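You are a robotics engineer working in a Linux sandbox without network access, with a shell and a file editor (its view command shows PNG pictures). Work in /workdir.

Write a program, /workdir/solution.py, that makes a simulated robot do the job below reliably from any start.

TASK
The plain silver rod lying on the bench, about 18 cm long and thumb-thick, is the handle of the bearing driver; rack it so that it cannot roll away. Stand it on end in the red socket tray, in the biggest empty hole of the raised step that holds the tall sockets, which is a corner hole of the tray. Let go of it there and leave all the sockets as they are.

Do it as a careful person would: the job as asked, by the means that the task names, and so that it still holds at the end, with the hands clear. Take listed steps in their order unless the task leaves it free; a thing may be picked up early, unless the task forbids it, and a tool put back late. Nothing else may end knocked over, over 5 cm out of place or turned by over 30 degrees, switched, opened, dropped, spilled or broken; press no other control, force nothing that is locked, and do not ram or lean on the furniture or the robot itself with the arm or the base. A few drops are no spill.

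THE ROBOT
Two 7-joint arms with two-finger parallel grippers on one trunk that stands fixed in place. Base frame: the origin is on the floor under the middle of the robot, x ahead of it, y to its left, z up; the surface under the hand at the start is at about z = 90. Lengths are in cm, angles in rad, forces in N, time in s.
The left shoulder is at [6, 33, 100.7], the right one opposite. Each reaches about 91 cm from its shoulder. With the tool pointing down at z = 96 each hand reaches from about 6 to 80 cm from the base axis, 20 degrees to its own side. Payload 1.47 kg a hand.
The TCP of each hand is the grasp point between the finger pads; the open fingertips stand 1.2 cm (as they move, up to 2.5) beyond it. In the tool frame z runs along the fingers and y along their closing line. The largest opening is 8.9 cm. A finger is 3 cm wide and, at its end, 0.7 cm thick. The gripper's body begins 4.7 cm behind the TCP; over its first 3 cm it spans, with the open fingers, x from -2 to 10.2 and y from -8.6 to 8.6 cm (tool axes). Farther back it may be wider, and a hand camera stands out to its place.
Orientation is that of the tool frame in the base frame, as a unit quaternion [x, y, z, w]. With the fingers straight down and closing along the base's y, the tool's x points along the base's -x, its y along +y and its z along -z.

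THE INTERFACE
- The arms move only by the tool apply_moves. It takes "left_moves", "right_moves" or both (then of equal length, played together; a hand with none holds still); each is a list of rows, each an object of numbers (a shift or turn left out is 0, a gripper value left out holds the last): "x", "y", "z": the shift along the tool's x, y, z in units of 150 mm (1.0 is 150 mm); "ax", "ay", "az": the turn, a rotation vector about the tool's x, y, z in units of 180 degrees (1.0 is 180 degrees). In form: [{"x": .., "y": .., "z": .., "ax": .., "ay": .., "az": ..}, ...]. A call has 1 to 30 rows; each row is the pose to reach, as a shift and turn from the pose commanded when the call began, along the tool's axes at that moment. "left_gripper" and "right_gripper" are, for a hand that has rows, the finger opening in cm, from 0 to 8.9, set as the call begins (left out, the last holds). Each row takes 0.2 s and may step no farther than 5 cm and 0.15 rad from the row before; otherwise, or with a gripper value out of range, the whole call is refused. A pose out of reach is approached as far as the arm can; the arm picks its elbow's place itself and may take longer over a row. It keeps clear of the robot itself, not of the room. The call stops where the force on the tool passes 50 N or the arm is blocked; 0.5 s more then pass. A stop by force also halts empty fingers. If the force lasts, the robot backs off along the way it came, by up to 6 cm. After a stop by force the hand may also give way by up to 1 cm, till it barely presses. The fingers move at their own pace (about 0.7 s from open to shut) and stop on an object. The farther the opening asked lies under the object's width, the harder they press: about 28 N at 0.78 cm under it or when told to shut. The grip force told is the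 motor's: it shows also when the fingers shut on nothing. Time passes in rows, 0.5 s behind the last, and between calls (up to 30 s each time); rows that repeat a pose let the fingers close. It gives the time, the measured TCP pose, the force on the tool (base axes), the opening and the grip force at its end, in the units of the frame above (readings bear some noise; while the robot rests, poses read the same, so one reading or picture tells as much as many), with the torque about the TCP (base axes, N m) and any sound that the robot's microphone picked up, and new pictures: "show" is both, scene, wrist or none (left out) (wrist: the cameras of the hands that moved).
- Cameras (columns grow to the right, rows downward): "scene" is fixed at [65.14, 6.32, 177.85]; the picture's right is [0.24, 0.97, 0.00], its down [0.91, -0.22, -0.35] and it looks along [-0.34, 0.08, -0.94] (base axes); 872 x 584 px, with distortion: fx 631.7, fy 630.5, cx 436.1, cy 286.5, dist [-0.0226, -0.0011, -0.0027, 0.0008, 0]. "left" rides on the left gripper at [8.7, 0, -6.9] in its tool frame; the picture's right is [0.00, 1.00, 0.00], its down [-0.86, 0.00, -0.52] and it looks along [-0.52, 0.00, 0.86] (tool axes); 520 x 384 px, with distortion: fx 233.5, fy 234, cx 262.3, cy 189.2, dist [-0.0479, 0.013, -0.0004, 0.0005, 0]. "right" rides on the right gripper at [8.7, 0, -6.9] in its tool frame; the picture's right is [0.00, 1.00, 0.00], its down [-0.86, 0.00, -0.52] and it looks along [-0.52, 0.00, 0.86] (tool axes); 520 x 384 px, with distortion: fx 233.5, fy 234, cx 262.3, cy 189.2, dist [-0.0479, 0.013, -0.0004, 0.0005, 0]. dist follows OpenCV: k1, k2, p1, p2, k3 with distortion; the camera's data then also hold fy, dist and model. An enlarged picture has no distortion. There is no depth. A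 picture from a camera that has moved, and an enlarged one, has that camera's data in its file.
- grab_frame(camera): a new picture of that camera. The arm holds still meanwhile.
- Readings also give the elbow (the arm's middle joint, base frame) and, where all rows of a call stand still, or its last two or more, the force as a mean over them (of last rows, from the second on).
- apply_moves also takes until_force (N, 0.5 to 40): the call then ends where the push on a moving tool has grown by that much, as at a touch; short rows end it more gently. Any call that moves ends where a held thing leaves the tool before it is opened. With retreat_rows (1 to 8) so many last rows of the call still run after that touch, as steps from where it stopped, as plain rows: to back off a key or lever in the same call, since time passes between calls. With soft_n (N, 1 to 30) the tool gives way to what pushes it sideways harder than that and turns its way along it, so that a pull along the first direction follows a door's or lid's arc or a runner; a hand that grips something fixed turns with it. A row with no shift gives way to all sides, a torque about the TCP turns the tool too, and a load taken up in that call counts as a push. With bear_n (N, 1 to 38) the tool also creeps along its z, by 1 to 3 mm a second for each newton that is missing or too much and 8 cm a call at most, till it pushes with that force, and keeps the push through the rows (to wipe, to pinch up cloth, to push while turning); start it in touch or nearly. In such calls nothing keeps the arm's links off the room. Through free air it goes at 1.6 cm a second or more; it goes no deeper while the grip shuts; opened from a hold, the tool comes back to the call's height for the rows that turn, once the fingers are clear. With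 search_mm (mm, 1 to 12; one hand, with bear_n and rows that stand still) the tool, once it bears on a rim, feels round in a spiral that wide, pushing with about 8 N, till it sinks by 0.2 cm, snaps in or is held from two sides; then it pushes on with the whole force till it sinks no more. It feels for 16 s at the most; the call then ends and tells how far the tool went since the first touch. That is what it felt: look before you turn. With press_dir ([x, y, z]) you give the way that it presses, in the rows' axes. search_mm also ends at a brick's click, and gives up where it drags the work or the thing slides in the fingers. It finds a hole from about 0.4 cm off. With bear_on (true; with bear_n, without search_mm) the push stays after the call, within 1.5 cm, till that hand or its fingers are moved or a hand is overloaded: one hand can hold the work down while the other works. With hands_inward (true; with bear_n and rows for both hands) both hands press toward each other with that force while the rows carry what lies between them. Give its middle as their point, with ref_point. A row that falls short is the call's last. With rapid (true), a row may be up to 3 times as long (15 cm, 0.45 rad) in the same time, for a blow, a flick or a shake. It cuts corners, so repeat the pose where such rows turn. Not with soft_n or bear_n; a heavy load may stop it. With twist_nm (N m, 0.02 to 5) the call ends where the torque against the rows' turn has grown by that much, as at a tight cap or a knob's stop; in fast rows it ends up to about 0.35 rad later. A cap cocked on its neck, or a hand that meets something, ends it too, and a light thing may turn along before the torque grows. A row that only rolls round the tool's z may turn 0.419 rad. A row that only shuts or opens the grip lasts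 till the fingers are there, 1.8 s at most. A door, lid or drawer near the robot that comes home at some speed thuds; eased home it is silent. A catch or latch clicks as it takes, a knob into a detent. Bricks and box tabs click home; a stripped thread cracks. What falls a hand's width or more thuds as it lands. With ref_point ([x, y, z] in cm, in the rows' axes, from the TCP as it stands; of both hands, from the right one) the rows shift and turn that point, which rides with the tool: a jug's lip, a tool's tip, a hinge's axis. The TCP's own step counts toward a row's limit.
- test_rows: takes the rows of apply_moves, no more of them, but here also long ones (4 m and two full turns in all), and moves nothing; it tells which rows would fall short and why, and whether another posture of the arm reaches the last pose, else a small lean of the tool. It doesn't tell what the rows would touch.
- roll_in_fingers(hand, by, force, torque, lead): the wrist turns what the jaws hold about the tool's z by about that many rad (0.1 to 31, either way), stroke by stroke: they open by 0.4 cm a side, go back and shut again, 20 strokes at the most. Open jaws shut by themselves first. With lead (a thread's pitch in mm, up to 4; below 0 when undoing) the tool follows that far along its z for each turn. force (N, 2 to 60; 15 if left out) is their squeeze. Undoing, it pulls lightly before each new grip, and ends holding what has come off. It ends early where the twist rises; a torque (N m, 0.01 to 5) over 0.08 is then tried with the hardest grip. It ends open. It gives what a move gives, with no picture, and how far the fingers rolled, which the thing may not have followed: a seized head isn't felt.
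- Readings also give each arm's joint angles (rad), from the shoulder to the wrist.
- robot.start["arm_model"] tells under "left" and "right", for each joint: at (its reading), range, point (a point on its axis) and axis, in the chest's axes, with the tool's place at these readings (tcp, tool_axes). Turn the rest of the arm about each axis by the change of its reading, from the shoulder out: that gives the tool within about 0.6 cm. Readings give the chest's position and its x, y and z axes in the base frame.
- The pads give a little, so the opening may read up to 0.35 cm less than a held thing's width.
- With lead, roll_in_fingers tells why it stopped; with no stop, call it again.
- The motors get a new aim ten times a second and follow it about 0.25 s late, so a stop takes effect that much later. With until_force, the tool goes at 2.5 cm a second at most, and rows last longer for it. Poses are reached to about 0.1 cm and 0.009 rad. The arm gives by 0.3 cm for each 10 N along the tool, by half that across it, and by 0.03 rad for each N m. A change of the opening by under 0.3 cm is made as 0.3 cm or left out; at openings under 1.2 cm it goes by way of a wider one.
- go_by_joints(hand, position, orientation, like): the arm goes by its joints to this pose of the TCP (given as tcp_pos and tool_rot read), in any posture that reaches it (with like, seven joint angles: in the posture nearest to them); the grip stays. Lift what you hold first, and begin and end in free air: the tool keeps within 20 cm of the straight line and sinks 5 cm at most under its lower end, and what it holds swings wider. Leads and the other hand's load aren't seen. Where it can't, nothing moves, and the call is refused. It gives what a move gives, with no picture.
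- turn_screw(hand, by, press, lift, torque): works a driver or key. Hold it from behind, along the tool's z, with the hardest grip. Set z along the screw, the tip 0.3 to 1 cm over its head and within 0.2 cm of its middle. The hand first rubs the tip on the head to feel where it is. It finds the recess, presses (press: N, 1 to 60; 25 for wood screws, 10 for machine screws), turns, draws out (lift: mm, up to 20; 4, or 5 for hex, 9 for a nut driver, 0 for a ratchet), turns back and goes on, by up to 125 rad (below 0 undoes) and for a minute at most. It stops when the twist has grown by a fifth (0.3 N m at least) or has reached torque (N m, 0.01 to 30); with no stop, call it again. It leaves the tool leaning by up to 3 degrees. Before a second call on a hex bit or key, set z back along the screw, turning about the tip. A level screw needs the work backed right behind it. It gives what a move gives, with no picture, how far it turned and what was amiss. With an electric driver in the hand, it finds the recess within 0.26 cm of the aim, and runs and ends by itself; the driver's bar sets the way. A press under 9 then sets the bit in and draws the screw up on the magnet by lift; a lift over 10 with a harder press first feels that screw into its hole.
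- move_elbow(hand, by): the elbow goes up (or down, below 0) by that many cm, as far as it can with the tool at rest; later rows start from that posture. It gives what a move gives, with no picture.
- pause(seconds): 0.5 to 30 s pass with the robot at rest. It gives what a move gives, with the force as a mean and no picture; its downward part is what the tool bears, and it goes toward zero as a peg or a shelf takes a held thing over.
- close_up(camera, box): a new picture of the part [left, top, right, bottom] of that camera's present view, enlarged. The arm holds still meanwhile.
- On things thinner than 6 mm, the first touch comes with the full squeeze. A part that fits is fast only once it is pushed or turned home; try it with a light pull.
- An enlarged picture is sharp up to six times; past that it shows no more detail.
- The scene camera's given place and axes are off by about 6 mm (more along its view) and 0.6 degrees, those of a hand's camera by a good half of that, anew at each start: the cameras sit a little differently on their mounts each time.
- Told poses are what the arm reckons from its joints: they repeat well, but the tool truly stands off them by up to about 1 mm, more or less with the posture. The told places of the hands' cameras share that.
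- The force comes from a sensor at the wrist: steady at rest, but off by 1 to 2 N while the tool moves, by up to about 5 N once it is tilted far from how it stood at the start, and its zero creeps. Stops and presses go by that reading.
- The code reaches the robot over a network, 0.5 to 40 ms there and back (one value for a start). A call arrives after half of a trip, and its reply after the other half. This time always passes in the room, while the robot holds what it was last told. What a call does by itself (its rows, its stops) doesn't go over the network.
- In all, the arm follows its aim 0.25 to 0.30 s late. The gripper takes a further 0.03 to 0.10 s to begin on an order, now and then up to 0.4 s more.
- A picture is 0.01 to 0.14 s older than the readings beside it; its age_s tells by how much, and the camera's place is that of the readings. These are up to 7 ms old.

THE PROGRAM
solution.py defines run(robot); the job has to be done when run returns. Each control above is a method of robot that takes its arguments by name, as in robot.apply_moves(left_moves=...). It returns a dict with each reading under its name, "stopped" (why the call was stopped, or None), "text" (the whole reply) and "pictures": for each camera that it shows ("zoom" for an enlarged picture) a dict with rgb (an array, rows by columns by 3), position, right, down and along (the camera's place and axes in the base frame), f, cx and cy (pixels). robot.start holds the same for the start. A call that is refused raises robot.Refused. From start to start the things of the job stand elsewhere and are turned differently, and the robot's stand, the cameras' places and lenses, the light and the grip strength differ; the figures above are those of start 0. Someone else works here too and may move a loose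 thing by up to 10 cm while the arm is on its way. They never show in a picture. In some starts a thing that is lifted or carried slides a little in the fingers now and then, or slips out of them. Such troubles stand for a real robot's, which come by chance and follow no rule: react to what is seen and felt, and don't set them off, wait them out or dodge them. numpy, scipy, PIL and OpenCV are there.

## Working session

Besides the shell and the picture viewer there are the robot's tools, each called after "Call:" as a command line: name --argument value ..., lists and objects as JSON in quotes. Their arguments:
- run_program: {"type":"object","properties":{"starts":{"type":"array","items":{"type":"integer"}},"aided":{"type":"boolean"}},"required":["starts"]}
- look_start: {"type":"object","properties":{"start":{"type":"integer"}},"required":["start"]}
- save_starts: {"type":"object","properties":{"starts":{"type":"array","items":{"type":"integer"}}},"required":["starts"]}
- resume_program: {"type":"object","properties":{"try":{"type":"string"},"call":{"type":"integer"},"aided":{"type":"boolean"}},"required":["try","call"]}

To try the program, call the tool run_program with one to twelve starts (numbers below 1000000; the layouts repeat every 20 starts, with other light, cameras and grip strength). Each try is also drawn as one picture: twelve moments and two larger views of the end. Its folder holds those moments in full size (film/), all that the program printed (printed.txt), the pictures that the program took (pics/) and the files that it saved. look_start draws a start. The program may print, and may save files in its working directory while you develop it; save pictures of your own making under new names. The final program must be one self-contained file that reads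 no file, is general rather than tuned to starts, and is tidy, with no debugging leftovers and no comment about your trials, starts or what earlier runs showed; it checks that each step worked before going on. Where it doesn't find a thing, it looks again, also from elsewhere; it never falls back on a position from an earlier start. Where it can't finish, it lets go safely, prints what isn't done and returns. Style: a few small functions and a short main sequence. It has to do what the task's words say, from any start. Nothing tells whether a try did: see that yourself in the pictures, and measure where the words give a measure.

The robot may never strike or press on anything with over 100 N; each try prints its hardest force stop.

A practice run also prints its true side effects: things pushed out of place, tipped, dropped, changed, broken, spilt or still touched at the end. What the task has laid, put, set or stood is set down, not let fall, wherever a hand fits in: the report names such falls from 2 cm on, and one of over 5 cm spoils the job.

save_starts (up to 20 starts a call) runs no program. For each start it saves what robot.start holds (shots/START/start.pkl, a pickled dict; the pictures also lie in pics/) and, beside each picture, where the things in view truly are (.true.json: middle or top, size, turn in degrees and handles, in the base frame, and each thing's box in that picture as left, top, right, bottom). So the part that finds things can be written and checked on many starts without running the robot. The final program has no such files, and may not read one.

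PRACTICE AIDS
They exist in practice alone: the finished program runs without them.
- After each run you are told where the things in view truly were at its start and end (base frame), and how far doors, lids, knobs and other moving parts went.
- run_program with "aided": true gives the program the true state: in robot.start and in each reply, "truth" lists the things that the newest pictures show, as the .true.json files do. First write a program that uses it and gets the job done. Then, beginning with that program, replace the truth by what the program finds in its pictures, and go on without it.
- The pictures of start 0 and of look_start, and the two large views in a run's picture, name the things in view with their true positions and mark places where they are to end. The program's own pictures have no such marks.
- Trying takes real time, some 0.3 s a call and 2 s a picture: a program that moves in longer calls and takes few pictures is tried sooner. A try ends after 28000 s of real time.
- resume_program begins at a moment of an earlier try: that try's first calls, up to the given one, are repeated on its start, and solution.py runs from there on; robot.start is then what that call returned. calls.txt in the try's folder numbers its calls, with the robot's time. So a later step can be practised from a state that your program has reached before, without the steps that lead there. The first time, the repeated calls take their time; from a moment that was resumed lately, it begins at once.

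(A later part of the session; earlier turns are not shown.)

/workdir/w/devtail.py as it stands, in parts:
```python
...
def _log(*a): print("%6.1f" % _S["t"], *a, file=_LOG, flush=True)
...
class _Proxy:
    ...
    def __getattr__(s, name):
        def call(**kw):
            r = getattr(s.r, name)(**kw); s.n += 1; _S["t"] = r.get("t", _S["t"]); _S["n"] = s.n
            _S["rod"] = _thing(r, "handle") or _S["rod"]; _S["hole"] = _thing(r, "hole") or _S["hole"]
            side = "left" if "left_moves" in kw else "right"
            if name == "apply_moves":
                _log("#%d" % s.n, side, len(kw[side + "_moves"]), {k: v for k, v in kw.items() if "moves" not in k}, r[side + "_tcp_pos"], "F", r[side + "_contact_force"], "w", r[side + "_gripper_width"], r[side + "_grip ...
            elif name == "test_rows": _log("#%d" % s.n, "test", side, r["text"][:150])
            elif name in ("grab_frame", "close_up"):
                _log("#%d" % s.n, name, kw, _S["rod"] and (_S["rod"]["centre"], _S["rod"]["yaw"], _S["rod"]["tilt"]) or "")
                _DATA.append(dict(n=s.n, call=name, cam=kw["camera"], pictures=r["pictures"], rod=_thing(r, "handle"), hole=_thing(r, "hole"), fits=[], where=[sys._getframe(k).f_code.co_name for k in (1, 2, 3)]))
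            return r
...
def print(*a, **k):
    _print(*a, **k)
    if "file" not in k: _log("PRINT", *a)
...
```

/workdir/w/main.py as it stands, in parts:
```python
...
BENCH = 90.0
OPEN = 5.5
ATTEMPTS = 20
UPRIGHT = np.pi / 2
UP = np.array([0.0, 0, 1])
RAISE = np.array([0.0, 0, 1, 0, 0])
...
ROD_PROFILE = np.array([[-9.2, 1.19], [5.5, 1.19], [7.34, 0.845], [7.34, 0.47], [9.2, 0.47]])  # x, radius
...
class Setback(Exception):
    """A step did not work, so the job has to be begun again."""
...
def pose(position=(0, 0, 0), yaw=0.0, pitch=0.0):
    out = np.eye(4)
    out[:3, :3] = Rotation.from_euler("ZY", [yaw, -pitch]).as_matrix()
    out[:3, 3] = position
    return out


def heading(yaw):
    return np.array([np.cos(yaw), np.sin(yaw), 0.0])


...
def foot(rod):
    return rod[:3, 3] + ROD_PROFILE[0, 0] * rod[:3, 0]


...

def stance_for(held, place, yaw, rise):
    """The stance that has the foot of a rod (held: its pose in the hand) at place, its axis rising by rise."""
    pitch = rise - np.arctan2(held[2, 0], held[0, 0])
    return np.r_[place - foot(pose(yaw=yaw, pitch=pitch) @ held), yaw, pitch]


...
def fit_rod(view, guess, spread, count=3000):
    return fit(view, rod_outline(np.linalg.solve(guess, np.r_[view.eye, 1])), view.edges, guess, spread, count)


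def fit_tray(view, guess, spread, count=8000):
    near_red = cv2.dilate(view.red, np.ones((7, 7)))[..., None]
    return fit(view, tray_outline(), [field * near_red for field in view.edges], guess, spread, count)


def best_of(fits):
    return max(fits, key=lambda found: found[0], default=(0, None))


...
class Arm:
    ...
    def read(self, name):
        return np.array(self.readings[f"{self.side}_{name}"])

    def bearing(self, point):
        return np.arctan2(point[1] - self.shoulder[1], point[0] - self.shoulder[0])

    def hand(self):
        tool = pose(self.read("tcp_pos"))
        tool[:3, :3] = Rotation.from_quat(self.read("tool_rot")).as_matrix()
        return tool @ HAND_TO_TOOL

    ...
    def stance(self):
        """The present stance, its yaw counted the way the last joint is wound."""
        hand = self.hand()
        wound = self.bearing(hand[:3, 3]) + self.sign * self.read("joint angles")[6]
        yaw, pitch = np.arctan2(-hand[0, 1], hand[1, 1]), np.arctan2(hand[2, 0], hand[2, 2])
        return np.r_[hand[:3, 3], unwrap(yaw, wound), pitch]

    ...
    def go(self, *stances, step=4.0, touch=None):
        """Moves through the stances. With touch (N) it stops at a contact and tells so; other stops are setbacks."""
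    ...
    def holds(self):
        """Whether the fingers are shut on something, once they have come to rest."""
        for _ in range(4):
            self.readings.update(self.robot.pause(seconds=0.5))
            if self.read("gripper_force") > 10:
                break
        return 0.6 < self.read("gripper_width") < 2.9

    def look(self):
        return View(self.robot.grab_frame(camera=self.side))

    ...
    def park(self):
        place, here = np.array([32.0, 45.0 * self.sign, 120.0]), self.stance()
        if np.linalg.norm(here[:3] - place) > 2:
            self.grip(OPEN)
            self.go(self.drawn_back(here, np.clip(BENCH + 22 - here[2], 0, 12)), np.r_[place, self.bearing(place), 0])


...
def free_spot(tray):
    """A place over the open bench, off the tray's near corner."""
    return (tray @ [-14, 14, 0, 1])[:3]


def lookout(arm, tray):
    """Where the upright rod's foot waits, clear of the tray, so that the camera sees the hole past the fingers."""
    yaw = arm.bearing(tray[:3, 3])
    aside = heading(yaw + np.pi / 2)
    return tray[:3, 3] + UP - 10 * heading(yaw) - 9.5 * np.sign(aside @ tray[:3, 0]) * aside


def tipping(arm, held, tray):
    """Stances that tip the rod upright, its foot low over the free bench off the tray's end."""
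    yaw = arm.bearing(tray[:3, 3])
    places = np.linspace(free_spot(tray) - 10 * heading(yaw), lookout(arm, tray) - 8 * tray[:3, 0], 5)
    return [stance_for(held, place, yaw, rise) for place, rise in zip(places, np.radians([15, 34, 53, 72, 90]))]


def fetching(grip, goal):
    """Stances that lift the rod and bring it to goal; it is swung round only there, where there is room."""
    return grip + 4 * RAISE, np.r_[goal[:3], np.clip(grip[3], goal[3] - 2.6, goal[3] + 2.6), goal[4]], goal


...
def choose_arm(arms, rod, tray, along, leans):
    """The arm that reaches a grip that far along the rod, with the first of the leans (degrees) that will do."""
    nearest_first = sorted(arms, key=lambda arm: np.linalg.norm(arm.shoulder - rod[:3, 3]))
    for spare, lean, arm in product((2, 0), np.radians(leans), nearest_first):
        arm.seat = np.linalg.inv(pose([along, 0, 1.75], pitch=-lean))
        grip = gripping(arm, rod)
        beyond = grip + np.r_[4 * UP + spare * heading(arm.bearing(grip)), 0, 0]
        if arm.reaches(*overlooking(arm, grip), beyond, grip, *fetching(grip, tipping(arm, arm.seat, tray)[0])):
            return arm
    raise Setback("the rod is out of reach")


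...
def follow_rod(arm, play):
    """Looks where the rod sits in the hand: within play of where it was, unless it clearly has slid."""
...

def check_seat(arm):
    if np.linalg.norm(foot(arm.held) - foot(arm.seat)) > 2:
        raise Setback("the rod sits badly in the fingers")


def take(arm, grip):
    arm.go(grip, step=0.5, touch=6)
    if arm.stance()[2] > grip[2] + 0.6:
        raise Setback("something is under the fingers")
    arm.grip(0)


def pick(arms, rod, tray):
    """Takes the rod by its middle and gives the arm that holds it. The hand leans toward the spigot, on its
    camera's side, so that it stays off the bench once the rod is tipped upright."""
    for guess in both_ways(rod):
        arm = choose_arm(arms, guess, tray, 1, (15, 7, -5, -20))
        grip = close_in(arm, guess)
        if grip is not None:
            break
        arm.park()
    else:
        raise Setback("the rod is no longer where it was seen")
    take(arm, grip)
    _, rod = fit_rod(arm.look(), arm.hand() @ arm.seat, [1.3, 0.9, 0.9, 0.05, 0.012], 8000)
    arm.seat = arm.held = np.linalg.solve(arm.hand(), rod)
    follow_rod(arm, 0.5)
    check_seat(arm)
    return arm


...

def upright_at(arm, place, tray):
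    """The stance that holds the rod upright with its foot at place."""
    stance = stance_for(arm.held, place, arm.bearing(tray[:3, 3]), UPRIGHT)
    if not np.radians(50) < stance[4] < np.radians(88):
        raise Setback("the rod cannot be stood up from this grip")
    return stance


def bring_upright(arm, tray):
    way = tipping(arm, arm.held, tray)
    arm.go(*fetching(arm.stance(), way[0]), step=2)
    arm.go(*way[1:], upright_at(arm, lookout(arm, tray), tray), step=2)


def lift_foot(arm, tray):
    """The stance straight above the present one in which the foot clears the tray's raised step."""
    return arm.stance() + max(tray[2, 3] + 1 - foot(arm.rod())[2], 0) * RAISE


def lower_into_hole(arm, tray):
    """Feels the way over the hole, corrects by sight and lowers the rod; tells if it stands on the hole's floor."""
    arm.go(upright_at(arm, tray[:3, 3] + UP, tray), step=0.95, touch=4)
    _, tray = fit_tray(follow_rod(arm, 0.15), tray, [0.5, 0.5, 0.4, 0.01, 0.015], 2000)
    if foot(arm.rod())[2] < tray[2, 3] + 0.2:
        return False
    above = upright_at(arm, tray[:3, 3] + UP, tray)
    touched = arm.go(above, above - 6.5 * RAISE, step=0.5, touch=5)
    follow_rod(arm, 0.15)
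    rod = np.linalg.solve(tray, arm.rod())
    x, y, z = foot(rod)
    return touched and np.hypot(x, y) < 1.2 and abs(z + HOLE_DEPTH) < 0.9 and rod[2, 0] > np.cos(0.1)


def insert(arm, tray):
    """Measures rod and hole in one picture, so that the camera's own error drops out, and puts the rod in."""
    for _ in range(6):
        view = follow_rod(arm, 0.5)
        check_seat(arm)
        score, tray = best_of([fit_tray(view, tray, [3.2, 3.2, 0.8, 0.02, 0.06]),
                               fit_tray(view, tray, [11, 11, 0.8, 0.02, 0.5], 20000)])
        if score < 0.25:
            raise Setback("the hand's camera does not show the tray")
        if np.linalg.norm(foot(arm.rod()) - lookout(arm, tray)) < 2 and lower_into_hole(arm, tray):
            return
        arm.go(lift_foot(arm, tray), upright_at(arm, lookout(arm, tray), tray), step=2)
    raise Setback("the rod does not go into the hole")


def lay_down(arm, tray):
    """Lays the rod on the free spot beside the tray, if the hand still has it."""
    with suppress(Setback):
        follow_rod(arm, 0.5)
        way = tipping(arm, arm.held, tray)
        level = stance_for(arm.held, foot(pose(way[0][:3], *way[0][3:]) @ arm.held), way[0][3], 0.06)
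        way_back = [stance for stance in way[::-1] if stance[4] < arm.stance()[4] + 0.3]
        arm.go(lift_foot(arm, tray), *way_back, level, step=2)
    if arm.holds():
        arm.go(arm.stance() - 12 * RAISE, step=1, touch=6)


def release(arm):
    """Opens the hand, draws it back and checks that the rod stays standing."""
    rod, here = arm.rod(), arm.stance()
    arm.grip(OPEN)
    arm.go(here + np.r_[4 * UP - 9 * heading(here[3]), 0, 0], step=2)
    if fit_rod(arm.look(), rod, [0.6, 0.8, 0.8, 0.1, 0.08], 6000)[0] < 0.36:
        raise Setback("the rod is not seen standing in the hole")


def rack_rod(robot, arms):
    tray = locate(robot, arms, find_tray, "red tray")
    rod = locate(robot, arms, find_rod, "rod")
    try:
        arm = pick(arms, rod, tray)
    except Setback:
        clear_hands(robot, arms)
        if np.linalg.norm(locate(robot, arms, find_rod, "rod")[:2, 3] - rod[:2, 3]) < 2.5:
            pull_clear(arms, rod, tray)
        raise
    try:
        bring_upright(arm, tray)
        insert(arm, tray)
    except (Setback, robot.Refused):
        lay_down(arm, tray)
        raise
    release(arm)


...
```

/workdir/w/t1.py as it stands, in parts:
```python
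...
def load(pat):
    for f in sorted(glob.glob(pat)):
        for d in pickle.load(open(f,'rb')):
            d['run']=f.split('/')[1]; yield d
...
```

```bash
cd /workdir && ls runs/030_start2012/pics | head -80 | tr '\n' ' '; echo; sed -n 60,135p runs/030_start2012/calls.txt | awk '{printf "%s:%s:%s  ", $1,$2,$4}'
```

```text
000_left.json 000_left.png 000_right.json 000_right.png 000_scene.json 000_scene.png 009_scene.json 009_scene.png 010_scene.json 010_scene.png 011_zoom.json 011_zoom.png 015_left.json 015_left.png 017_left.json 017_left.png 023_left.json 023_left.png 026_left.json 026_left.png 030_scene.json 030_scene.png 031_zoom.json 031_zoom.png 032_scene.json 032_scene.png 033_scene.json 033_scene.png 034_zoom.json 034_zoom.png 038_left.json 038_left.png 040_left.json 040_left.png 044_left.json 044_left.png 046_left.json 046_left.png 054_scene.json 054_scene.png 055_scene.json 055_scene.png 056_zoom.json 056_zoom.png 060_right.json 060_right.png 062_right.json 062_right.png 066_right.json 066_right.png 068_right.json 068_right.png 076_scene.json 076_scene.png 077_scene.json 077_scene.png 078_zoom.json 078_zoom.png 082_right.json 082_right.png 084_right.json 084_right.png 088_right.json 088_right.png 090_right.json 090_right.png 095_right.json 095_right.png 097_right.json 097_right.png 103_scene.json 103_scene.png 104_scene.json 104_scene.png 105_zoom.json 105_zoom.png 110_right.json 110_right.png 112_right.json 112_right.png 
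60:94.9:apply_moves  61:99.5:apply_moves  62:99.5:grab_frame  63:101.9:grab_frame  64:103.2:close_up  65:103.7:test_rows  66:109.2:apply_moves  67:109.2:grab_frame  68:112.0:apply_moves  69:112.0:grab_frame  70:114.2:apply_moves  71:116.2:apply_moves  72:116.2:grab_frame  73:117.4:pause  74:117.4:grab_frame  75:121.4:apply_moves  76:125.3:apply_moves  77:126.3:pause  78:126.4:grab_frame  79:127.7:pause  80:127.7:grab_frame  81:130.7:apply_moves  82:131.7:pause  83:132.9:apply_moves  84:136.8:apply_moves  85:136.8:grab_frame  86:139.1:grab_frame  87:140.2:close_up  88:140.7:test_rows  89:146.8:apply_moves  90:149.2:apply_moves  91:149.2:grab_frame  92:151.9:apply_moves  93:151.9:grab_frame  94:154.1:apply_moves  95:155.3:apply_moves  96:155.3:grab_frame  97:156.5:pause  98:156.6:grab_frame  99:162.2:apply_moves  100:164.2:apply_moves  101:168.3:apply_moves  102:169.3:pause  103:169.4:grab_frame  104:170.7:pause  105:170.7:grab_frame  106:172.5:apply_moves  107:173.5:pause  108:174.6:apply_moves  109:175.8:apply_moves  110:181.6:apply_moves  111:181.6:grab_frame  112:183.4:grab_frame  113:187.2:apply_moves  114:187.2:grab_frame  115:187.9:close_up  116:188.2:close_up  117:188.5:close_up  118:190.2:apply_moves  119:192.6:apply_moves  120:192.6:test_rows  121:195.8:apply_moves  122:195.8:grab_frame  123:198.9:apply_moves  124:198.9:grab_frame  125:199.9:apply_moves  126:203.4:apply_moves  127:203.4:test_rows  128:207.8:apply_moves  129:207.8:grab_frame  130:210.6:apply_moves  131:210.7:grab_frame  132:211.6:apply_moves  133:216.4:apply_moves  134:216.4:grab_frame  135:219.4:apply_moves  
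```

View /workdir/runs/030_start2012/film.png

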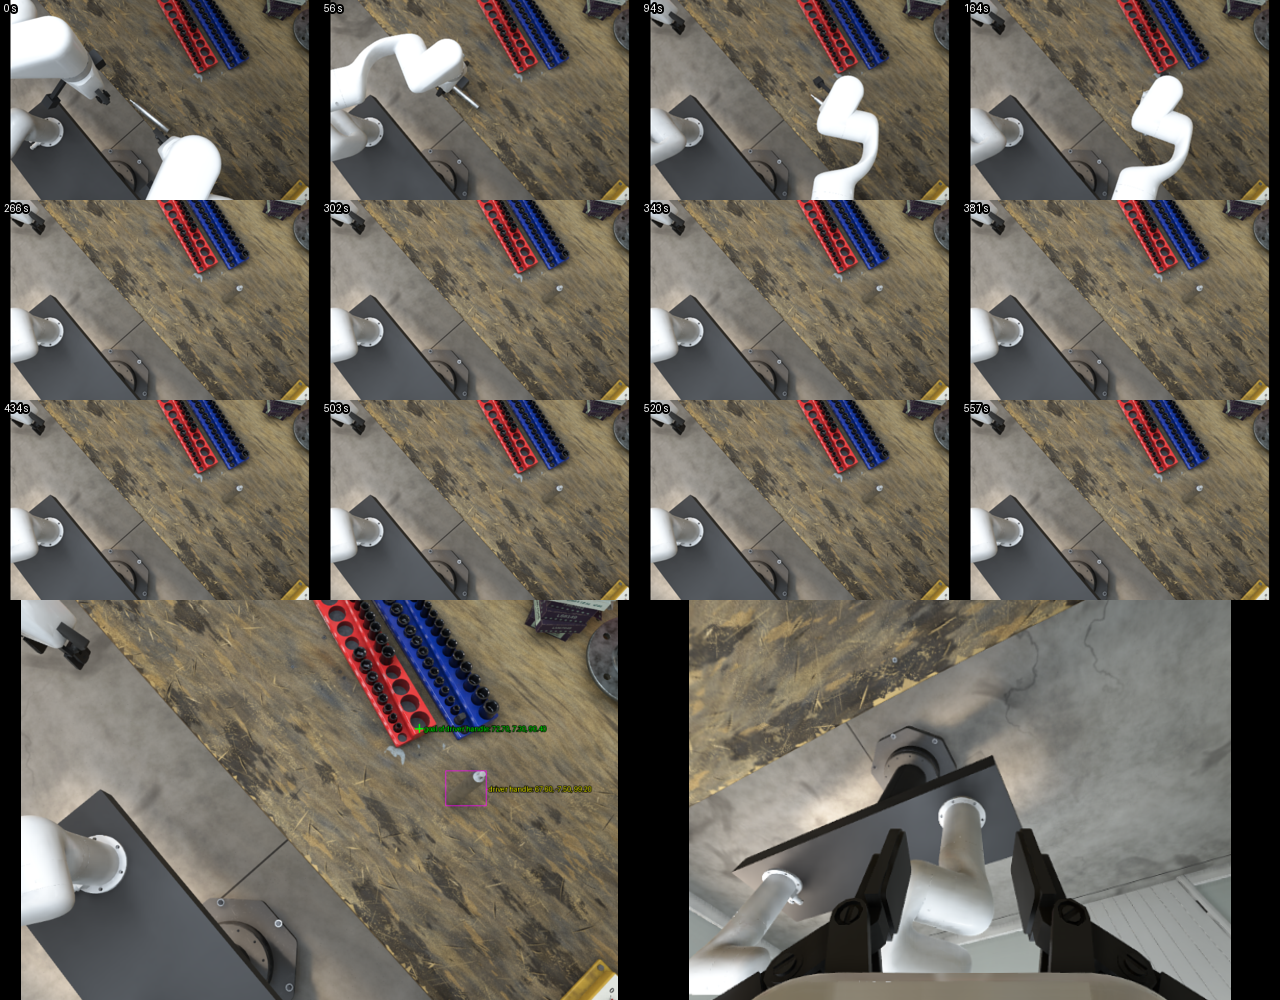

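```bash
cd /workdir && ls runs/030_start2012/pics | grep png | sed -n 40,50p | tr '\n' ' '; echo; ls runs/030_start31002/pics | grep png | sed -n 70,100p | tr '\n' ' '; echo;  awk '{printf "%s:%s:%s ", $1,$2,substr($4,1,2)}' runs/030_start31002/calls.txt | tr ' ' '\n' | sed -n 180,250p | tr '\n' ' '; cat w/mont.py
```

```text
112_right.png 116_right.png 118_right.png 124_right.png 126_right.png 133_scene.png 134_scene.png 136_left.png 137_zoom.png 138_zoom.png 139_zoom.png 
207_scene.png 208_zoom.png 211_right.png 213_right.png 216_right.png 218_right.png 223_right.png 225_right.png 230_scene.png 231_scene.png 233_left.png 234_zoom.png 235_zoom.png 236_zoom.png 240_right.png 241_zoom.png 242_zoom.png 243_zoom.png 246_scene.png 247_scene.png 249_left.png 250_zoom.png 251_zoom.png 252_zoom.png 256_right.png 257_zoom.png 258_zoom.png 259_zoom.png 265_right.png 267_right.png 272_right.png 
180:291.4:gr 181:292.3:cl 182:292.9:te 183:296.8:ap 184:296.9:gr 185:299.4:ap 186:299.5:gr 187:301.8:ap 188:303.0:ap 189:303.0:gr 190:304.3:pa 191:304.3:gr 192:307.8:ap 193:311.6:ap 194:312.6:pa 195:312.6:gr 196:314.1:pa 197:314.2:gr 198:316.1:ap 199:317.2:pa 200:318.5:ap 201:322.1:ap 202:322.1:gr 203:324.5:gr 204:327.9:ap 205:327.9:gr 206:328.9:cl 207:329.2:cl 208:329.6:cl 209:330.6:ap 210:333.0:ap 211:335.1:ap 212:335.2:gr 213:336.1:cl 214:336.4:cl 215:336.8:cl 216:337.8:ap 217:340.2:ap 218:340.2:gr 219:342.7:gr 220:345.9:ap 221:345.9:gr 222:346.9:cl 223:347.2:cl 224:347.6:cl 225:348.7:ap 226:351.0:ap 227:353.2:ap 228:353.2:gr 229:354.1:cl 230:354.5:cl 231:354.8:cl 232:355.9:ap 233:358.2:ap 234:358.3:te 235:362.8:ap 236:362.9:gr 237:365.6:ap 238:365.6:gr 239:366.5:ap 240:371.3:ap 241:371.3:te 242:374.5:ap 243:374.5:gr 244:378.0:ap 245:378.1:gr 246:379.0:ap 247:382.4:ap 248:382.4:gr 249:385.4:ap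 250:385.4:gr import sys,cv2,numpy as np
out=sys.argv[1]; cols=int(sys.argv[2]); W=int(sys.argv[3]); ims=[]
for f in sys.argv[4:]:
    im=cv2.imread(f); h=int(W*384/520); s=min(W/im.shape[1],h/im.shape[0])
    im=cv2.resize(im,None,fx=s,fy=s,interpolation=cv2.INTER_AREA if s<1 else cv2.INTER_CUBIC)
    c=np.zeros((h,W,3),np.uint8); c[:im.shape[0],:im.shape[1]]=im[:h,:W]
    p=f.split('/'); cv2.putText(c,(p[1] if len(p)>2 else '')+' '+p[-1][:-4],(3,12),0,0.42,(0,255,255),1); ims.append(c)
while len(ims)%cols: ims.append(np.zeros_like(ims[0]))
cv2.imwrite(out,np.vstack([np.hstack(ims[i:i+cols]) for i in range(0,len(ims),cols)]))
```

```bash
cd /workdir && P=runs/030_start2012/pics; Q=runs/030_start31002/pics; python w/mont.py w/a.png 4 390 $P/118_right.png $P/124_right.png $P/126_right.png $P/136_left.png $Q/218_right.png $Q/223_right.png $Q/225_right.png $Q/240_right.png
```

```text
(no output)
```

View /workdir/w/a.png

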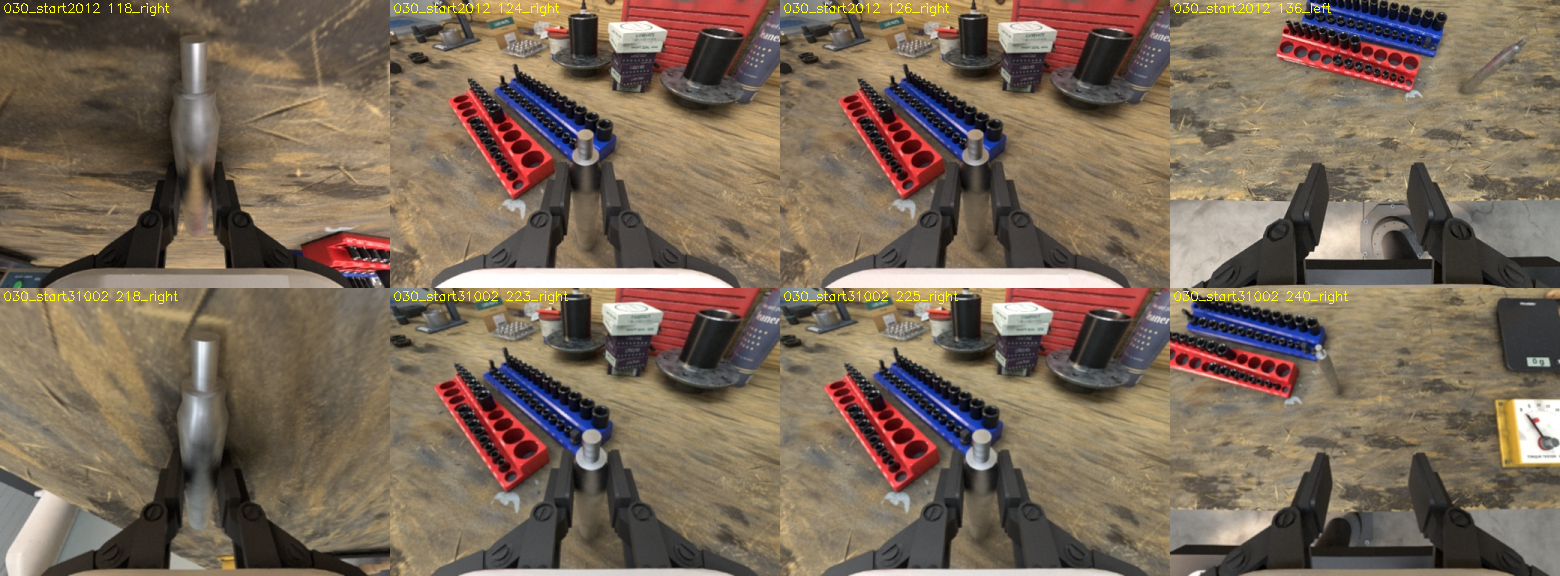

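```bash
cd /workdir && awk '{printf "%s:%s:%s ", $1,$2,substr($4,1,2)}' runs/030_start20905/calls.txt | tr ' ' '\n' | sed -n 28,100p | tr '\n' ' '; (cat w/main.py; echo "ATTEMPTS = 1"; cat w/devtail.py) > solution.py; ls runs/030_start20905/pics | grep png | head -45 | tr '\n' ' '
```

```text
28:49.6:gr 29:52.7:gr 30:53.8:cl 31:54.3:cl 32:54.7:te 33:59.5:ap 34:59.5:gr 35:62.3:ap 36:62.3:gr 37:64.5:ap 38:65.6:ap 39:65.6:gr 40:66.8:pa 41:66.8:gr 42:71.2:ap 43:72.2:pa 44:73.2:pa 45:74.3:ap 46:77.8:ap 47:77.8:gr 48:80.2:gr 49:81.3:cl 50:81.9:cl 51:82.4:te 52:85.9:ap 53:85.9:gr 54:88.4:ap 55:88.4:gr 56:90.7:ap 57:91.9:ap 58:91.9:gr 59:93.1:pa 60:93.1:gr 61:95.6:ap 62:99.5:ap 63:100.5:pa 64:100.5:gr 65:108.3:ap 66:109.3:pa 67:109.3:gr 68:110.5:ap 69:111.5:pa 70:111.5:gr 71:117.3:ap 72:118.2:ap 73:119.2:pa 74:121.4:ap 75:122.5:ap 76:126.1:ap 77:126.1:gr 78:128.2:gr 79:129.1:cl 80:129.5:cl 81:129.9:te 82:133.4:ap 83:133.4:gr 84:135.9:ap 85:135.9:gr 86:138.2:ap 87:139.4:ap 88:139.4:gr 89:140.6:pa 90:140.6:gr 91:142.2:ap 92:143.2:pa 93:144.2:pa 94:145.3:ap 95:148.8:ap 96:148.8:gr 97:151.1:gr 98:151.9:cl 99:152.3:cl 100:152.7:te 000_left.png 000_right.png 000_scene.png 009_scene.png 010_scene.png 011_zoom.png 012_zoom.png 016_right.png 018_right.png 024_right.png 027_right.png 031_scene.png 032_zoom.png 033_zoom.png 034_scene.png 035_scene.png 036_zoom.png 037_zoom.png 041_left.png 043_left.png 047_left.png 049_left.png 057_scene.png 058_scene.png 059_zoom.png 060_zoom.png 064_left.png 066_left.png 070_left.png 072_left.png 077_left.png 081_left.png 084_left.png 093_scene.png 094_scene.png 095_zoom.png 096_zoom.png 099_left.png 102_left.png 105_left.png 107_left.png 114_scene.png 115_scene.png 116_zoom.png 117_zoom.png 
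```

```bash
cd /workdir && cat > w/cont.py <<'EOF'


# ======== continue with the rod in the hand (development only)
def _run(robot):
    readings = dict(robot.start)
    arms = [Arm(robot, side, readings) for side in ("left", "right")]
    arm = min(arms, key=lambda a: a.read("gripper_width"))
    tray = pose([*HOLE, 93.8], np.radians(75))
    arm.seat = arm.held = np.linalg.inv(pose([1, 0, 2.2], pitch=-np.radians(15)))
    try: CONT(arm, tray)
    except Setback as e: print("Setback", e, {k: v for k, v in readings.items() if k in (arm.side + "_joint angles", arm.side + "_elbow", "text")})
EOF
(cat w/main.py w/devtail.py w/cont.py; cat <<'EOF'
HOLE=(67.7,12.3)
def CONT(arm, tray):
    follow_rod(arm, 1.0); arm.seat = arm.held
    _log(arm.read("joint angles"), arm.read("elbow"))
    insert(arm, tray)
EOF
) > solution.py
```

```text
(no output)
```

Call:
resume_program --try "030_start20905" --call 62 --aided true

```text
start 20905: the program ran to its end; ended at 114 s after 8 calls; force stops 0; side effects: driver handle is still touched; picture: runs/031_start20905/film.png
truly, at the start (base frame, cm): driver handle middle [45.1, -4.5, 91.2], turned -87.0 degrees; red tray back row 1 hole top [67.7, 12.3, 90.4], turned -105.0 degrees; short socket middle [64.3, 14.4, 91.7], turned -111.0 degrees; short socket middle [64.9, 16.4, 91.7], turned -131.0 degrees; short socket middle [65.4, 18.4, 91.7], turned -107.0 degrees; short socket middle [66.0, 20.5, 91.7], turned -139.0 degrees; short socket middle [66.8, 22.6, 91.8], turned -35.0 degrees; short socket middle [67.5, 25.0, 91.8], turned -109.0 degrees
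truly, at the end (base frame, cm): driver handle middle [67.5, 12.2, 104.3], turned -43.0 degrees; short socket middle [64.3, 14.4, 91.7], turned -111.0 degrees; short socket middle [64.9, 16.4, 91.7], turned -131.0 degrees; short socket middle [65.4, 18.4, 91.7], turned -107.0 degrees; short socket middle [66.0, 20.5, 91.7], turned -139.0 degrees; large drive adapter middle [74.3, 7.5, 92.2], turned -62.0 degrees; short socket middle [66.8, 22.6, 91.8], turned -35.0 degrees; short socket middle [75.6, 11.5, 91.7], turned 16.0 degrees; short socket middle [75.1, 9.5, 91.7], turned -152.0 degrees; short socket middle [76.2, 13.7, 91.7], turned 66.0 degrees; small drive adapter middle [73.7, 5.5, 91.7], turned -64.0 degrees; short socket middle [76.7, 15.7, 91.7], turned -142.0 degrees; short socket middle [67.5, 25.0, 91.8], turned -109.0 degrees; short socket middle [77.3, 17.8, 91.7], turned 36.0 degrees; deep socket middle [79.1, 7.9, 93.5], turned 110.0 degrees; deep socket middle [79.9, 10.9, 93.5], turned 73.0 degrees
truly, parts that move: tester hex turns from 0 (shut) to 60 (open) degrees: 0 at the start, 0 to 0 on the way, 0 at the end; red peak pointer turns from 0 (shut) to 62 (open) degrees: 0 at the start, 0 to 0 on the way, 0 at the end
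Setback the hand fell short of its aim {'text': "t: 114.3\nleft_tcp_pos: [65.87, 12.72, 105.59]\nleft_tool_rot: [0.783, -0.122, 0.602, 0.092]\nleft_contact_force: [0.0, 0.3, -2.1]\nleft_torque: [-0.03, 0.07, -0.08]\nleft_gripper_width: 2.32\nleft_gripper_force: 27.9\nleft_joint angles: [0.176, 0.086, 0.15, 2.004, -3.054, 0.257, 3.047]\nleft_elbow: [13.39, 30.9, 129.49]\nleft hand out of reach, approached as far as the arm can: row 1 (row 1: joint 5, 7 at its end (1 is at the shoulder); short by 0.4 cm and 0.035 rad)\nright_tcp_pos: [32.04, -44.98, 120.1]\nright_tool_rot: [0.976, -0.216, -0.001, 0.002]\nright_contact_force: [0.1, 0.3, 0.3]\nright_torque: [-0.05, -0.01, -0.01]\nright_gripper_width: 5.47\nright_gripper_force: 0.1\nright_joint angles: [0.119, -0.569, -0.314, 1.836, -0.18, 1.85, 0.236]\nright_elbow: [-5.3, -36.0, 128.11]\nleft joints allow a turn about the tool's z of: [6.109, 0.0]\nchest position: [-0.0, 0.0, 100.7]\nchest axes: [[1.0, 0.0, 0.0], [0.0, 1.0, 0.0], [0.0, 0.0, 1.0]]", 'left_joint angles': [0.176, 0.086, 0.15, 2.004, -3.054, 0.257, 3.047], 'left_elbow': [13.39, 30.9, 129.49]}
```

```bash
cd /workdir && cut -c1-200 runs/031_start20905/log.txt | grep -v fit_rod; python - <<'EOF'
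import pickle
s=pickle.load(open('/workdir/shots/0/start.pkl','rb'))
for side in ('left','right'):
    m=s['arm_model'][side]
    print(side,[j['range'] for j in (m['joints'] if isinstance(m,dict) and 'joints' in m else m)])
EOF
sed -n 1,60p w/arm.py | head -70
```

```text
 100.5 #2 grab_frame {'camera': 'left'} ([56.2, 7.0, 103.7], -20.0, 91)
 100.5        follow 0.25 0.54 0.32 0.26 0.37 0.34 held [-0.48  0.05 -2.11] 15.0 foot [56.4   7.04 94.78] rise 89.6
 100.5 [ 0.593 -0.187 -0.094  2.342 -2.59   0.363  2.655] [  6.    33.59 130.51]
 102.1 #4 grab_frame {'camera': 'left'} ([56.2, 7.0, 103.7], -20.0, 91)
 102.1        follow 0.26 0.56 0.31 0.26 0.36 0.34 held [-0.49  0.06 -2.12] 15.0 foot [56.41  7.07 94.77] rise 89.6
 102.1        fit_tray 0.52 [67.76 12.36 94.34] yaw 74.7 rise -0.8 moved [ 0.07 -0.05  0.54]
 102.1        fit_tray 0.52 [67.78 12.36 94.3 ] yaw 74.8 rise -0.6 moved [ 0.08 -0.06  0.5 ]
 112.0 #5 left 14 {'until_force': 4} [65.88, 12.72, 105.58] F [0.2, 0.2, -1.9] w 2.32 27.5  [67.5, 12.2, 104.3] 
 113.0 #7 grab_frame {'camera': 'left'} ([67.5, 12.2, 104.3], -43.0, 90)
 113.0        follow 0.37 0.57 0.35 0.42 0.45 0.53 held [-0.52  0.07 -2.13] 14.8 foot [67.72 12.25 95.34] rise 89.7
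 113.0        fit_tray 0.26 [67.89 12.35 94.37] yaw 74.8 rise -0.0 moved [ 0.02 -0.11  0.07]
 114.3 #8 left 15 {'until_force': 5} [65.87, 12.72, 105.59] F [0.0, 0.3, -2.1] w 2.32 27.9  [67.5, 12.2, 104.3] 
 114.3 PRINT Setback the hand fell short of its aim {'text': "t: 114.3\nleft_tcp_pos: [65.87, 12.72, 105.59]\nleft_tool_rot: [0.783, -0.122, 0.602, 0.092]\nleft_contact_force: [0.0, 0.3, -2.1]\nleft_t
import numpy as np
from scipy.spatial.transform import Rotation

def pose(position=(0, 0, 0), yaw=0.0, pitch=0.0):
    out = np.eye(4)
    out[:3, :3] = Rotation.from_euler("ZY", [yaw, -pitch]).as_matrix()
    out[:3, 3] = position
    return out

def heading(yaw):
    return np.array([np.cos(yaw), np.sin(yaw), 0.0])

def nearest_turn(angle, near):
    return near + (angle - near + np.pi) % (2 * np.pi) - np.pi

TOOL = np.diag([1.0, -1, -1, 1])

class Arm:
    def __init__(self, robot, side, readings):
        self.robot, self.side, self.readings = robot, side, readings
        self.sign = 1 if side == "left" else -1
        self.shoulder = np.array([6.0, 33.0 * self.sign, 100.7])

    def read(self, name):
        return np.array(self.readings[f"{self.side}_{name}"])

    def bearing(self, point):
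        return np.arctan2(point[1] - self.shoulder[1], point[0] - self.shoulder[0])

    def hand(self):
        tool = pose(self.read("tcp_pos"))
        tool[:3, :3] = Rotation.from_quat(self.read("tool_rot")).as_matrix()
        return tool @ TOOL

    def stance(self):
        hand = self.hand()
        roll = self.bearing(hand[:3, 3]) + self.sign * self.read("joint angles")[6]
        yaw = nearest_turn(np.arctan2(-hand[0, 1], hand[1, 1]), roll)
        return np.r_[hand[:3, 3], yaw, np.arctan2(hand[2, 0], hand[2, 2])]

    def path(self, stances, step, turn):
        path = [self.stance()]
        for stance in stances:
            change = stance - path[-1]
            count = int(max(np.linalg.norm(change[:3]) / step, np.linalg.norm(change[3:]) / turn)) + 1
            path += list(np.linspace(path[-1], stance, count + 1)[1:])
        return path[1:]

    def rows(self, path):
        back, turn, rows = np.linalg.inv(self.hand() @ TOOL), np.zeros(3), []
        for stance in path:
            move = back @ pose(stance[:3], *stance[3:]) @ TOOL
            short = Rotation.from_matrix(move[:3, :3]).as_rotvec()
            long = short * (1 - 2 * np.pi / (np.linalg.norm(short) + 1e-9))
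            turn = short if np.linalg.norm(short - turn) <= np.linalg.norm(long - turn) else long
            rows.append(dict(zip(("x", "y", "z", "ax", "ay", "az"), np.r_[move[:3, 3] / 15, turn / np.pi].tolist())))
        return {f"{self.side}_moves": rows}

    def reaches(self, *stances):
        return "fall short" not in self.robot.test_rows(**self.rows(self.path(stances, 15, 0.5)))["text"]Traceback (most recent call last):
  File "<stdin>", line 5, in <module>
TypeError: string indices must be integers, not 'str'
```

```bash
cd /workdir && python - <<'EOF'
import pickle
s=pickle.load(open('/workdir/shots/0/start.pkl','rb'))
m=s['arm_model']; print(type(m))
for side in ('left','right'):
    print(side, m[side])
EOF
grep -l "fell short of its aim" runs/*/printed.txt; python w/mont.py w/a.png 2 520 runs/030_start20905/pics/077_left.png runs/030_start20905/pics/081_left.png
```

```text
<class 'dict'>
left {'at': [1.46538, -0.74962, -0.65904, 1.72892, -0.47665, 2.00102, -2.40332], 'range': [[-3.05433, 3.05433], [-2.02458, 2.05949], [-3.05433, 3.05433], [-0.05236, 3.15905], [-3.05433, 3.05433], [-1.65806, 3.10669], [-3.05433, 3.05433]], 'point': [[6.0, 33.0, 0.0], [6.0, 33.0, 0.0], [3.9, 52.85, 21.45], [7.42, 50.17, 24.27], [30.73, 33.8, 44.8], [30.73, 33.8, 44.8], [36.35, 28.69, 35.1]], 'axis': [[0.0, 0.0, -1.0], [0.9944, 0.1052, 0.0], [0.0717, -0.6776, -0.7319], [0.739, 0.529, -0.4173], [-0.6729, 0.6113, -0.4167], [0.6725, 0.7401, -0.0002], [0.0005, -0.0002, 1.0]], 'slides': [False, False, False, False, False, False, False], 'tcp': [36.34, 28.69, 20.12], 'tool_axes': [[-1.0, -0.0007, 0.0005], [-0.0007, 1.0, 0.0002], [-0.0005, 0.0002, -1.0]]}
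right {'at': [0.74648, -0.19007, 0.07592, 1.51704, 0.01553, 1.81148, -2.31448], 'range': [[-3.05433, 3.05433], [-2.02458, 2.05949], [-3.05433, 3.05433], [-0.05236, 3.15905], [-3.05433, 3.05433], [-1.65806, 3.10669], [-3.05433, 3.05433]], 'point': [[6.0, -33.0, 0.0], [6.0, -33.0, 0.0], [1.94, -36.76, 28.77], [5.44, -32.97, 29.76], [26.66, -9.86, 45.53], [26.66, -9.86, 45.53], [31.83, -4.26, 35.85]], 'axis': [[0.0, 0.0, 1.0], [-0.679, 0.7341, 0.0], [-0.1387, -0.1282, 0.982], [-0.7317, 0.6814, -0.0143], [0.6589, 0.7126, 0.2408], [-0.7344, 0.6788, 0.0007], [0.0012, 0.0024, -1.0]], 'slides': [False, False, False, False, False, False, False], 'tcp': [31.85, -4.22, 20.87], 'tool_axes': [[-1.0, 0.0024, -0.0012], [0.0024, 1.0, 0.0024], [0.0012, 0.0024, -1.0]]}
runs/010_start19/printed.txt
runs/016_start12/printed.txt
runs/023_start108/printed.txt
runs/030_start20905/printed.txt
runs/031_start20905/printed.txt
```

View /workdir/w/a.png

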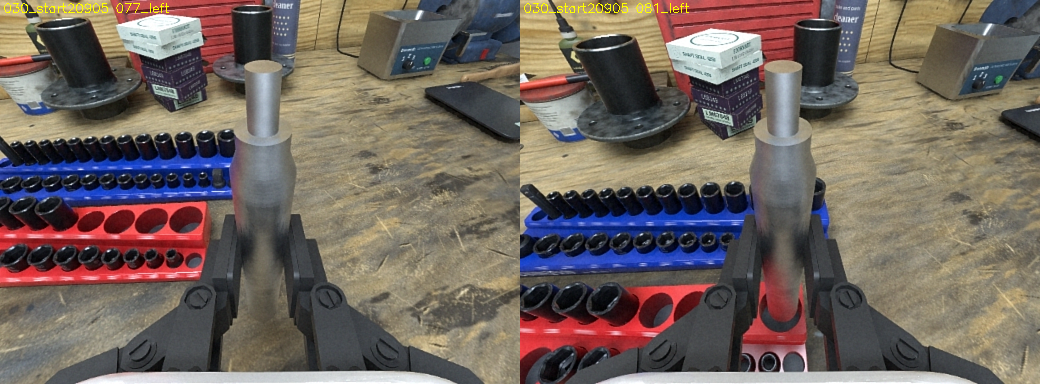

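```bash
cd /workdir && python - <<'EOF'
s=open('w/main.py').read()
def rep(a,b):
    global s
    assert s.count(a)==1,a
    s=s.replace(a,b)
rep("ATTEMPTS = 20","ATTEMPTS = 40")
rep('''def stance_for(held,''','''def seat_at(along, short, lean):
    """The rod's pose in a hand that leans toward the spigot, its TCP that far along the rod and short of its axis."""
    return np.linalg.inv(pose([along, 0, short], pitch=-np.radians(lean)))


def stance_for(held,''')
rep('''        hand = self.hand()
        wound = self.bearing(hand[:3, 3]) + self.sign * self.read("joint angles")[6]
''','''        hand, (twist, bend, roll) = self.hand(), self.read("joint angles")[4:]
        wound = self.bearing(hand[:3, 3]) + self.sign * (roll + twist * np.cos(bend))
''')
rep("its yaw counted the way the last joint is wound","its yaw counted the way the wrist is wound")
rep('''def lookout(arm, tray):
    """Where the upright rod's foot waits, clear of the tray, so that the camera sees the hole past the fingers."""
    yaw = arm.bearing(tray[:3, 3])
''','''def approach(arm, tray):
    """The hand's yaw at the tray: off the arm's own line, on which the wrist would twist into its stops."""
    yaw = arm.bearing(tray[:3, 3])
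    return yaw + 0.22 * np.sign(heading(yaw + np.pi / 2) @ tray[:3, 0])


def lookout(arm, tray):
    """Where the upright rod's foot waits, clear of the tray, so that the camera sees the hole past the fingers."""
    yaw = approach(arm, tray)
''')
rep('''    yaw = arm.bearing(tray[:3, 3])
    places =''','''    yaw = approach(arm, tray)
    places =''')
rep('''product((2, 0), np.radians(leans), nearest_first):
        arm.seat = np.linalg.inv(pose([along, 0, 1.75], pitch=-lean))
''','''product((2, 0), leans, nearest_first):
        arm.seat = seat_at(along, 1.75, lean)
''')
rep('''def check_seat(arm):
    if np.linalg.norm(foot(arm.held) - foot(arm.seat)) > 2:
        raise Setback("the rod sits badly in the fingers")
''','''def check_seat(arm):
    view = follow_rod(arm, 0.5)
    if np.linalg.norm(foot(arm.held) - foot(arm.seat)) > 2:
        raise Setback("the rod sits badly in the fingers")
    return view


def measure_seat(arm):
    _, rod = fit_rod(arm.look(), arm.hand() @ arm.seat, [1.3, 0.9, 0.9, 0.05, 0.012], 8000)
    arm.seat = arm.held = np.linalg.solve(arm.hand(), rod)
''')
rep('''    _, rod = fit_rod(arm.look(), arm.hand() @ arm.seat, [1.3, 0.9, 0.9, 0.05, 0.012], 8000)
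    arm.seat = arm.held = np.linalg.solve(arm.hand(), rod)
    follow_rod(arm, 0.5)
    check_seat(arm)
    return arm
''','''    measure_seat(arm)
    check_seat(arm)
    return arm
''')
a=s.index("def upright_at("); b=s.index("def lift_foot(")
s=s[:a]+'''def upright_at(arm, place, tray):
    """The stance that holds the rod upright with its foot at place."""
    stance = stance_for(arm.held, place, approach(arm, tray), UPRIGHT)
    if not np.radians(50) < stance[4] < np.radians(88):
        raise Setback("the rod cannot be stood up from this grip")
    return stance


def bring_upright(arm, tray):
    way = tipping(arm, arm.held, tray)
    arm.go(*fetching(arm.stance(), way[0]), step=2)
    upright = upright_at(arm, standing_spot(arm, tray), tray)
    arm.go(*way[1:], step=2)
    arm.go(upright, step=0.95, touch=8)


def let_go(arm, rod, spread):
    """Opens the hand and draws it back; gives the rod as it stays standing, within spread of where it is expected."""
    here = arm.stance()
    arm.grip(OPEN)
    arm.go(here + np.r_[4 * UP - 9 * heading(here[3]), 0, 0], step=2)
    score, rod = fit_rod(arm.look(), rod, spread, 8000)
    if score < 0.36:
        raise Setback("the rod is not seen standing")
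    return rod


def take_anew(arm, tray):
    """Stands a rod that has slid in the fingers on its foot, lets go and takes it by its middle again."""
    if arm.holds():
        follow_rod(arm, 0.5)
        plumb = upright_at(arm, foot(arm.rod()) + 0.3 * UP, tray)
        arm.go(plumb, plumb - 8 * RAISE, step=0.5, touch=6)
    yaw = approach(arm, tray)
    rod = let_go(arm, pose([*arm.rod()[:2, 3], BENCH - ROD_PROFILE[0, 0]], yaw, UPRIGHT), [0.4, 3, 3, 0, 0])
    arm.seat = seat_at(1, 1, 15)
    grip = stance_for(arm.seat, foot(rod), yaw, UPRIGHT)
    arm.go(grip - np.r_[6 * heading(yaw), 0, 0], step=2)
    take(arm, grip)
    if not arm.holds():
        raise Setback("the rod is not in the hand")
    measure_seat(arm)


'''+s[b:]
rep('''def tipping(arm, held, tray):
    """Stances that tip the rod upright, its foot low over the free bench off the tray's end."""
    yaw = approach(arm, tray)
    places = np.linspace(free_spot(tray) - 10 * heading(yaw), lookout(arm, tray) - 8 * tray[:3, 0], 5)
    return [stance_for(held, place, yaw, rise) for place, rise in zip(places, np.radians([15, 34, 53, 72, 90]))]
''','''def standing_spot(arm, tray):
    return lookout(arm, tray) - 8 * tray[:3, 0]


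def tipping(arm, held, tray):
    """Stances that tip the rod almost upright, its foot low over the free bench off the tray's end."""
    yaw = approach(arm, tray)
    places = np.linspace(free_spot(tray) - 10 * heading(yaw), standing_spot(arm, tray), 4, endpoint=False)
    return [stance_for(held, place, yaw, rise) for place, rise in zip(places, np.radians([15, 34, 53, 72]))]
''')
a=s.index("def insert("); b=s.index("def lay_down(")
s=s[:a]+'''def insert(arm, tray):
    """Measures rod and hole in one picture, so that the camera's own error drops out, and puts the rod in."""
    for _ in range(12):
        try:
            check_seat(arm)
            arm.go(lift_foot(arm, tray), upright_at(arm, lookout(arm, tray), tray), step=2)
            view = check_seat(arm)
            score, seen = best_of([fit_tray(view, tray, [3.2, 3.2, 0.8, 0.02, 0.06]),
                                   fit_tray(view, tray, [11, 11, 0.8, 0.02, 0.5], 20000)])
            if score < 0.25:
                break
            tray = seen
            if np.linalg.norm(foot(arm.rod()) - lookout(arm, tray)) < 2 and lower_into_hole(arm, tray):
                return
        except Setback as reason:
            print(f"Taking the rod anew: {reason}.")
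            take_anew(arm, tray)
    raise Setback("the way into the hole is not found")


'''+s[b:]
a=s.index("def release("); b=s.index("def rack_rod(")
s=s[:a]+s[b:]
rep("    release(arm)\n","    let_go(arm, arm.rod(), [0.6, 0.8, 0.8, 0.1, 0.08])\n")
open('w/main.py','w').write(s)
d=open('w/devtail.py').read()
d=d.replace('''"w", r[side + "_gripper_width"]''','''"q", np.round(r[side + "_joint angles"][4:], 1), "w", r[side + "_gripper_width"]''')
open('w/devtail.py','w').write(d)
EOF
awk 'length>120{print FILENAME": "FNR": "length}' w/main.py
(cat w/main.py w/devtail.py w/cont.py; cat <<'EOF'
HOLE=(72.7,7.3)
def CONT(arm, tray):
    insert(arm, tray)
    let_go(arm, arm.rod(), [0.6, 0.8, 0.8, 0.1, 0.08]); arm.park()
EOF
) > solution.py
```

```text
(no output)
```

Call:
resume_program --try "030_start2012" --call 101 --aided true

```text
start 2012: the program ran to its end; ended at 234 s after 47 calls; force stops 0; side effects: none; picture: runs/032_start2012/film.png
truly, at the start (base frame, cm): driver handle middle [41.9, 7.3, 91.2], turned 99.0 degrees; red tray back row 1 hole top [72.7, 7.3, 90.4], turned -105.0 degrees
truly, at the end (base frame, cm): driver handle middle [72.6, 7.2, 99.6], turned -17.0 degrees; red tray back row 1 hole top [72.7, 7.3, 90.4], turned -105.0 degrees
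truly, parts that move: tester hex turns from 0 (shut) to 60 (open) degrees: 0 at the start, 0 to 0 on the way, 0 at the end; red peak pointer turns from 0 (shut) to 62 (open) degrees: 0 at the start, 0 to 0 on the way, 0 at the end
Taking the rod anew: the rod sits badly in the fingers.
Taking the rod anew: the rod sits badly in the fingers.
```

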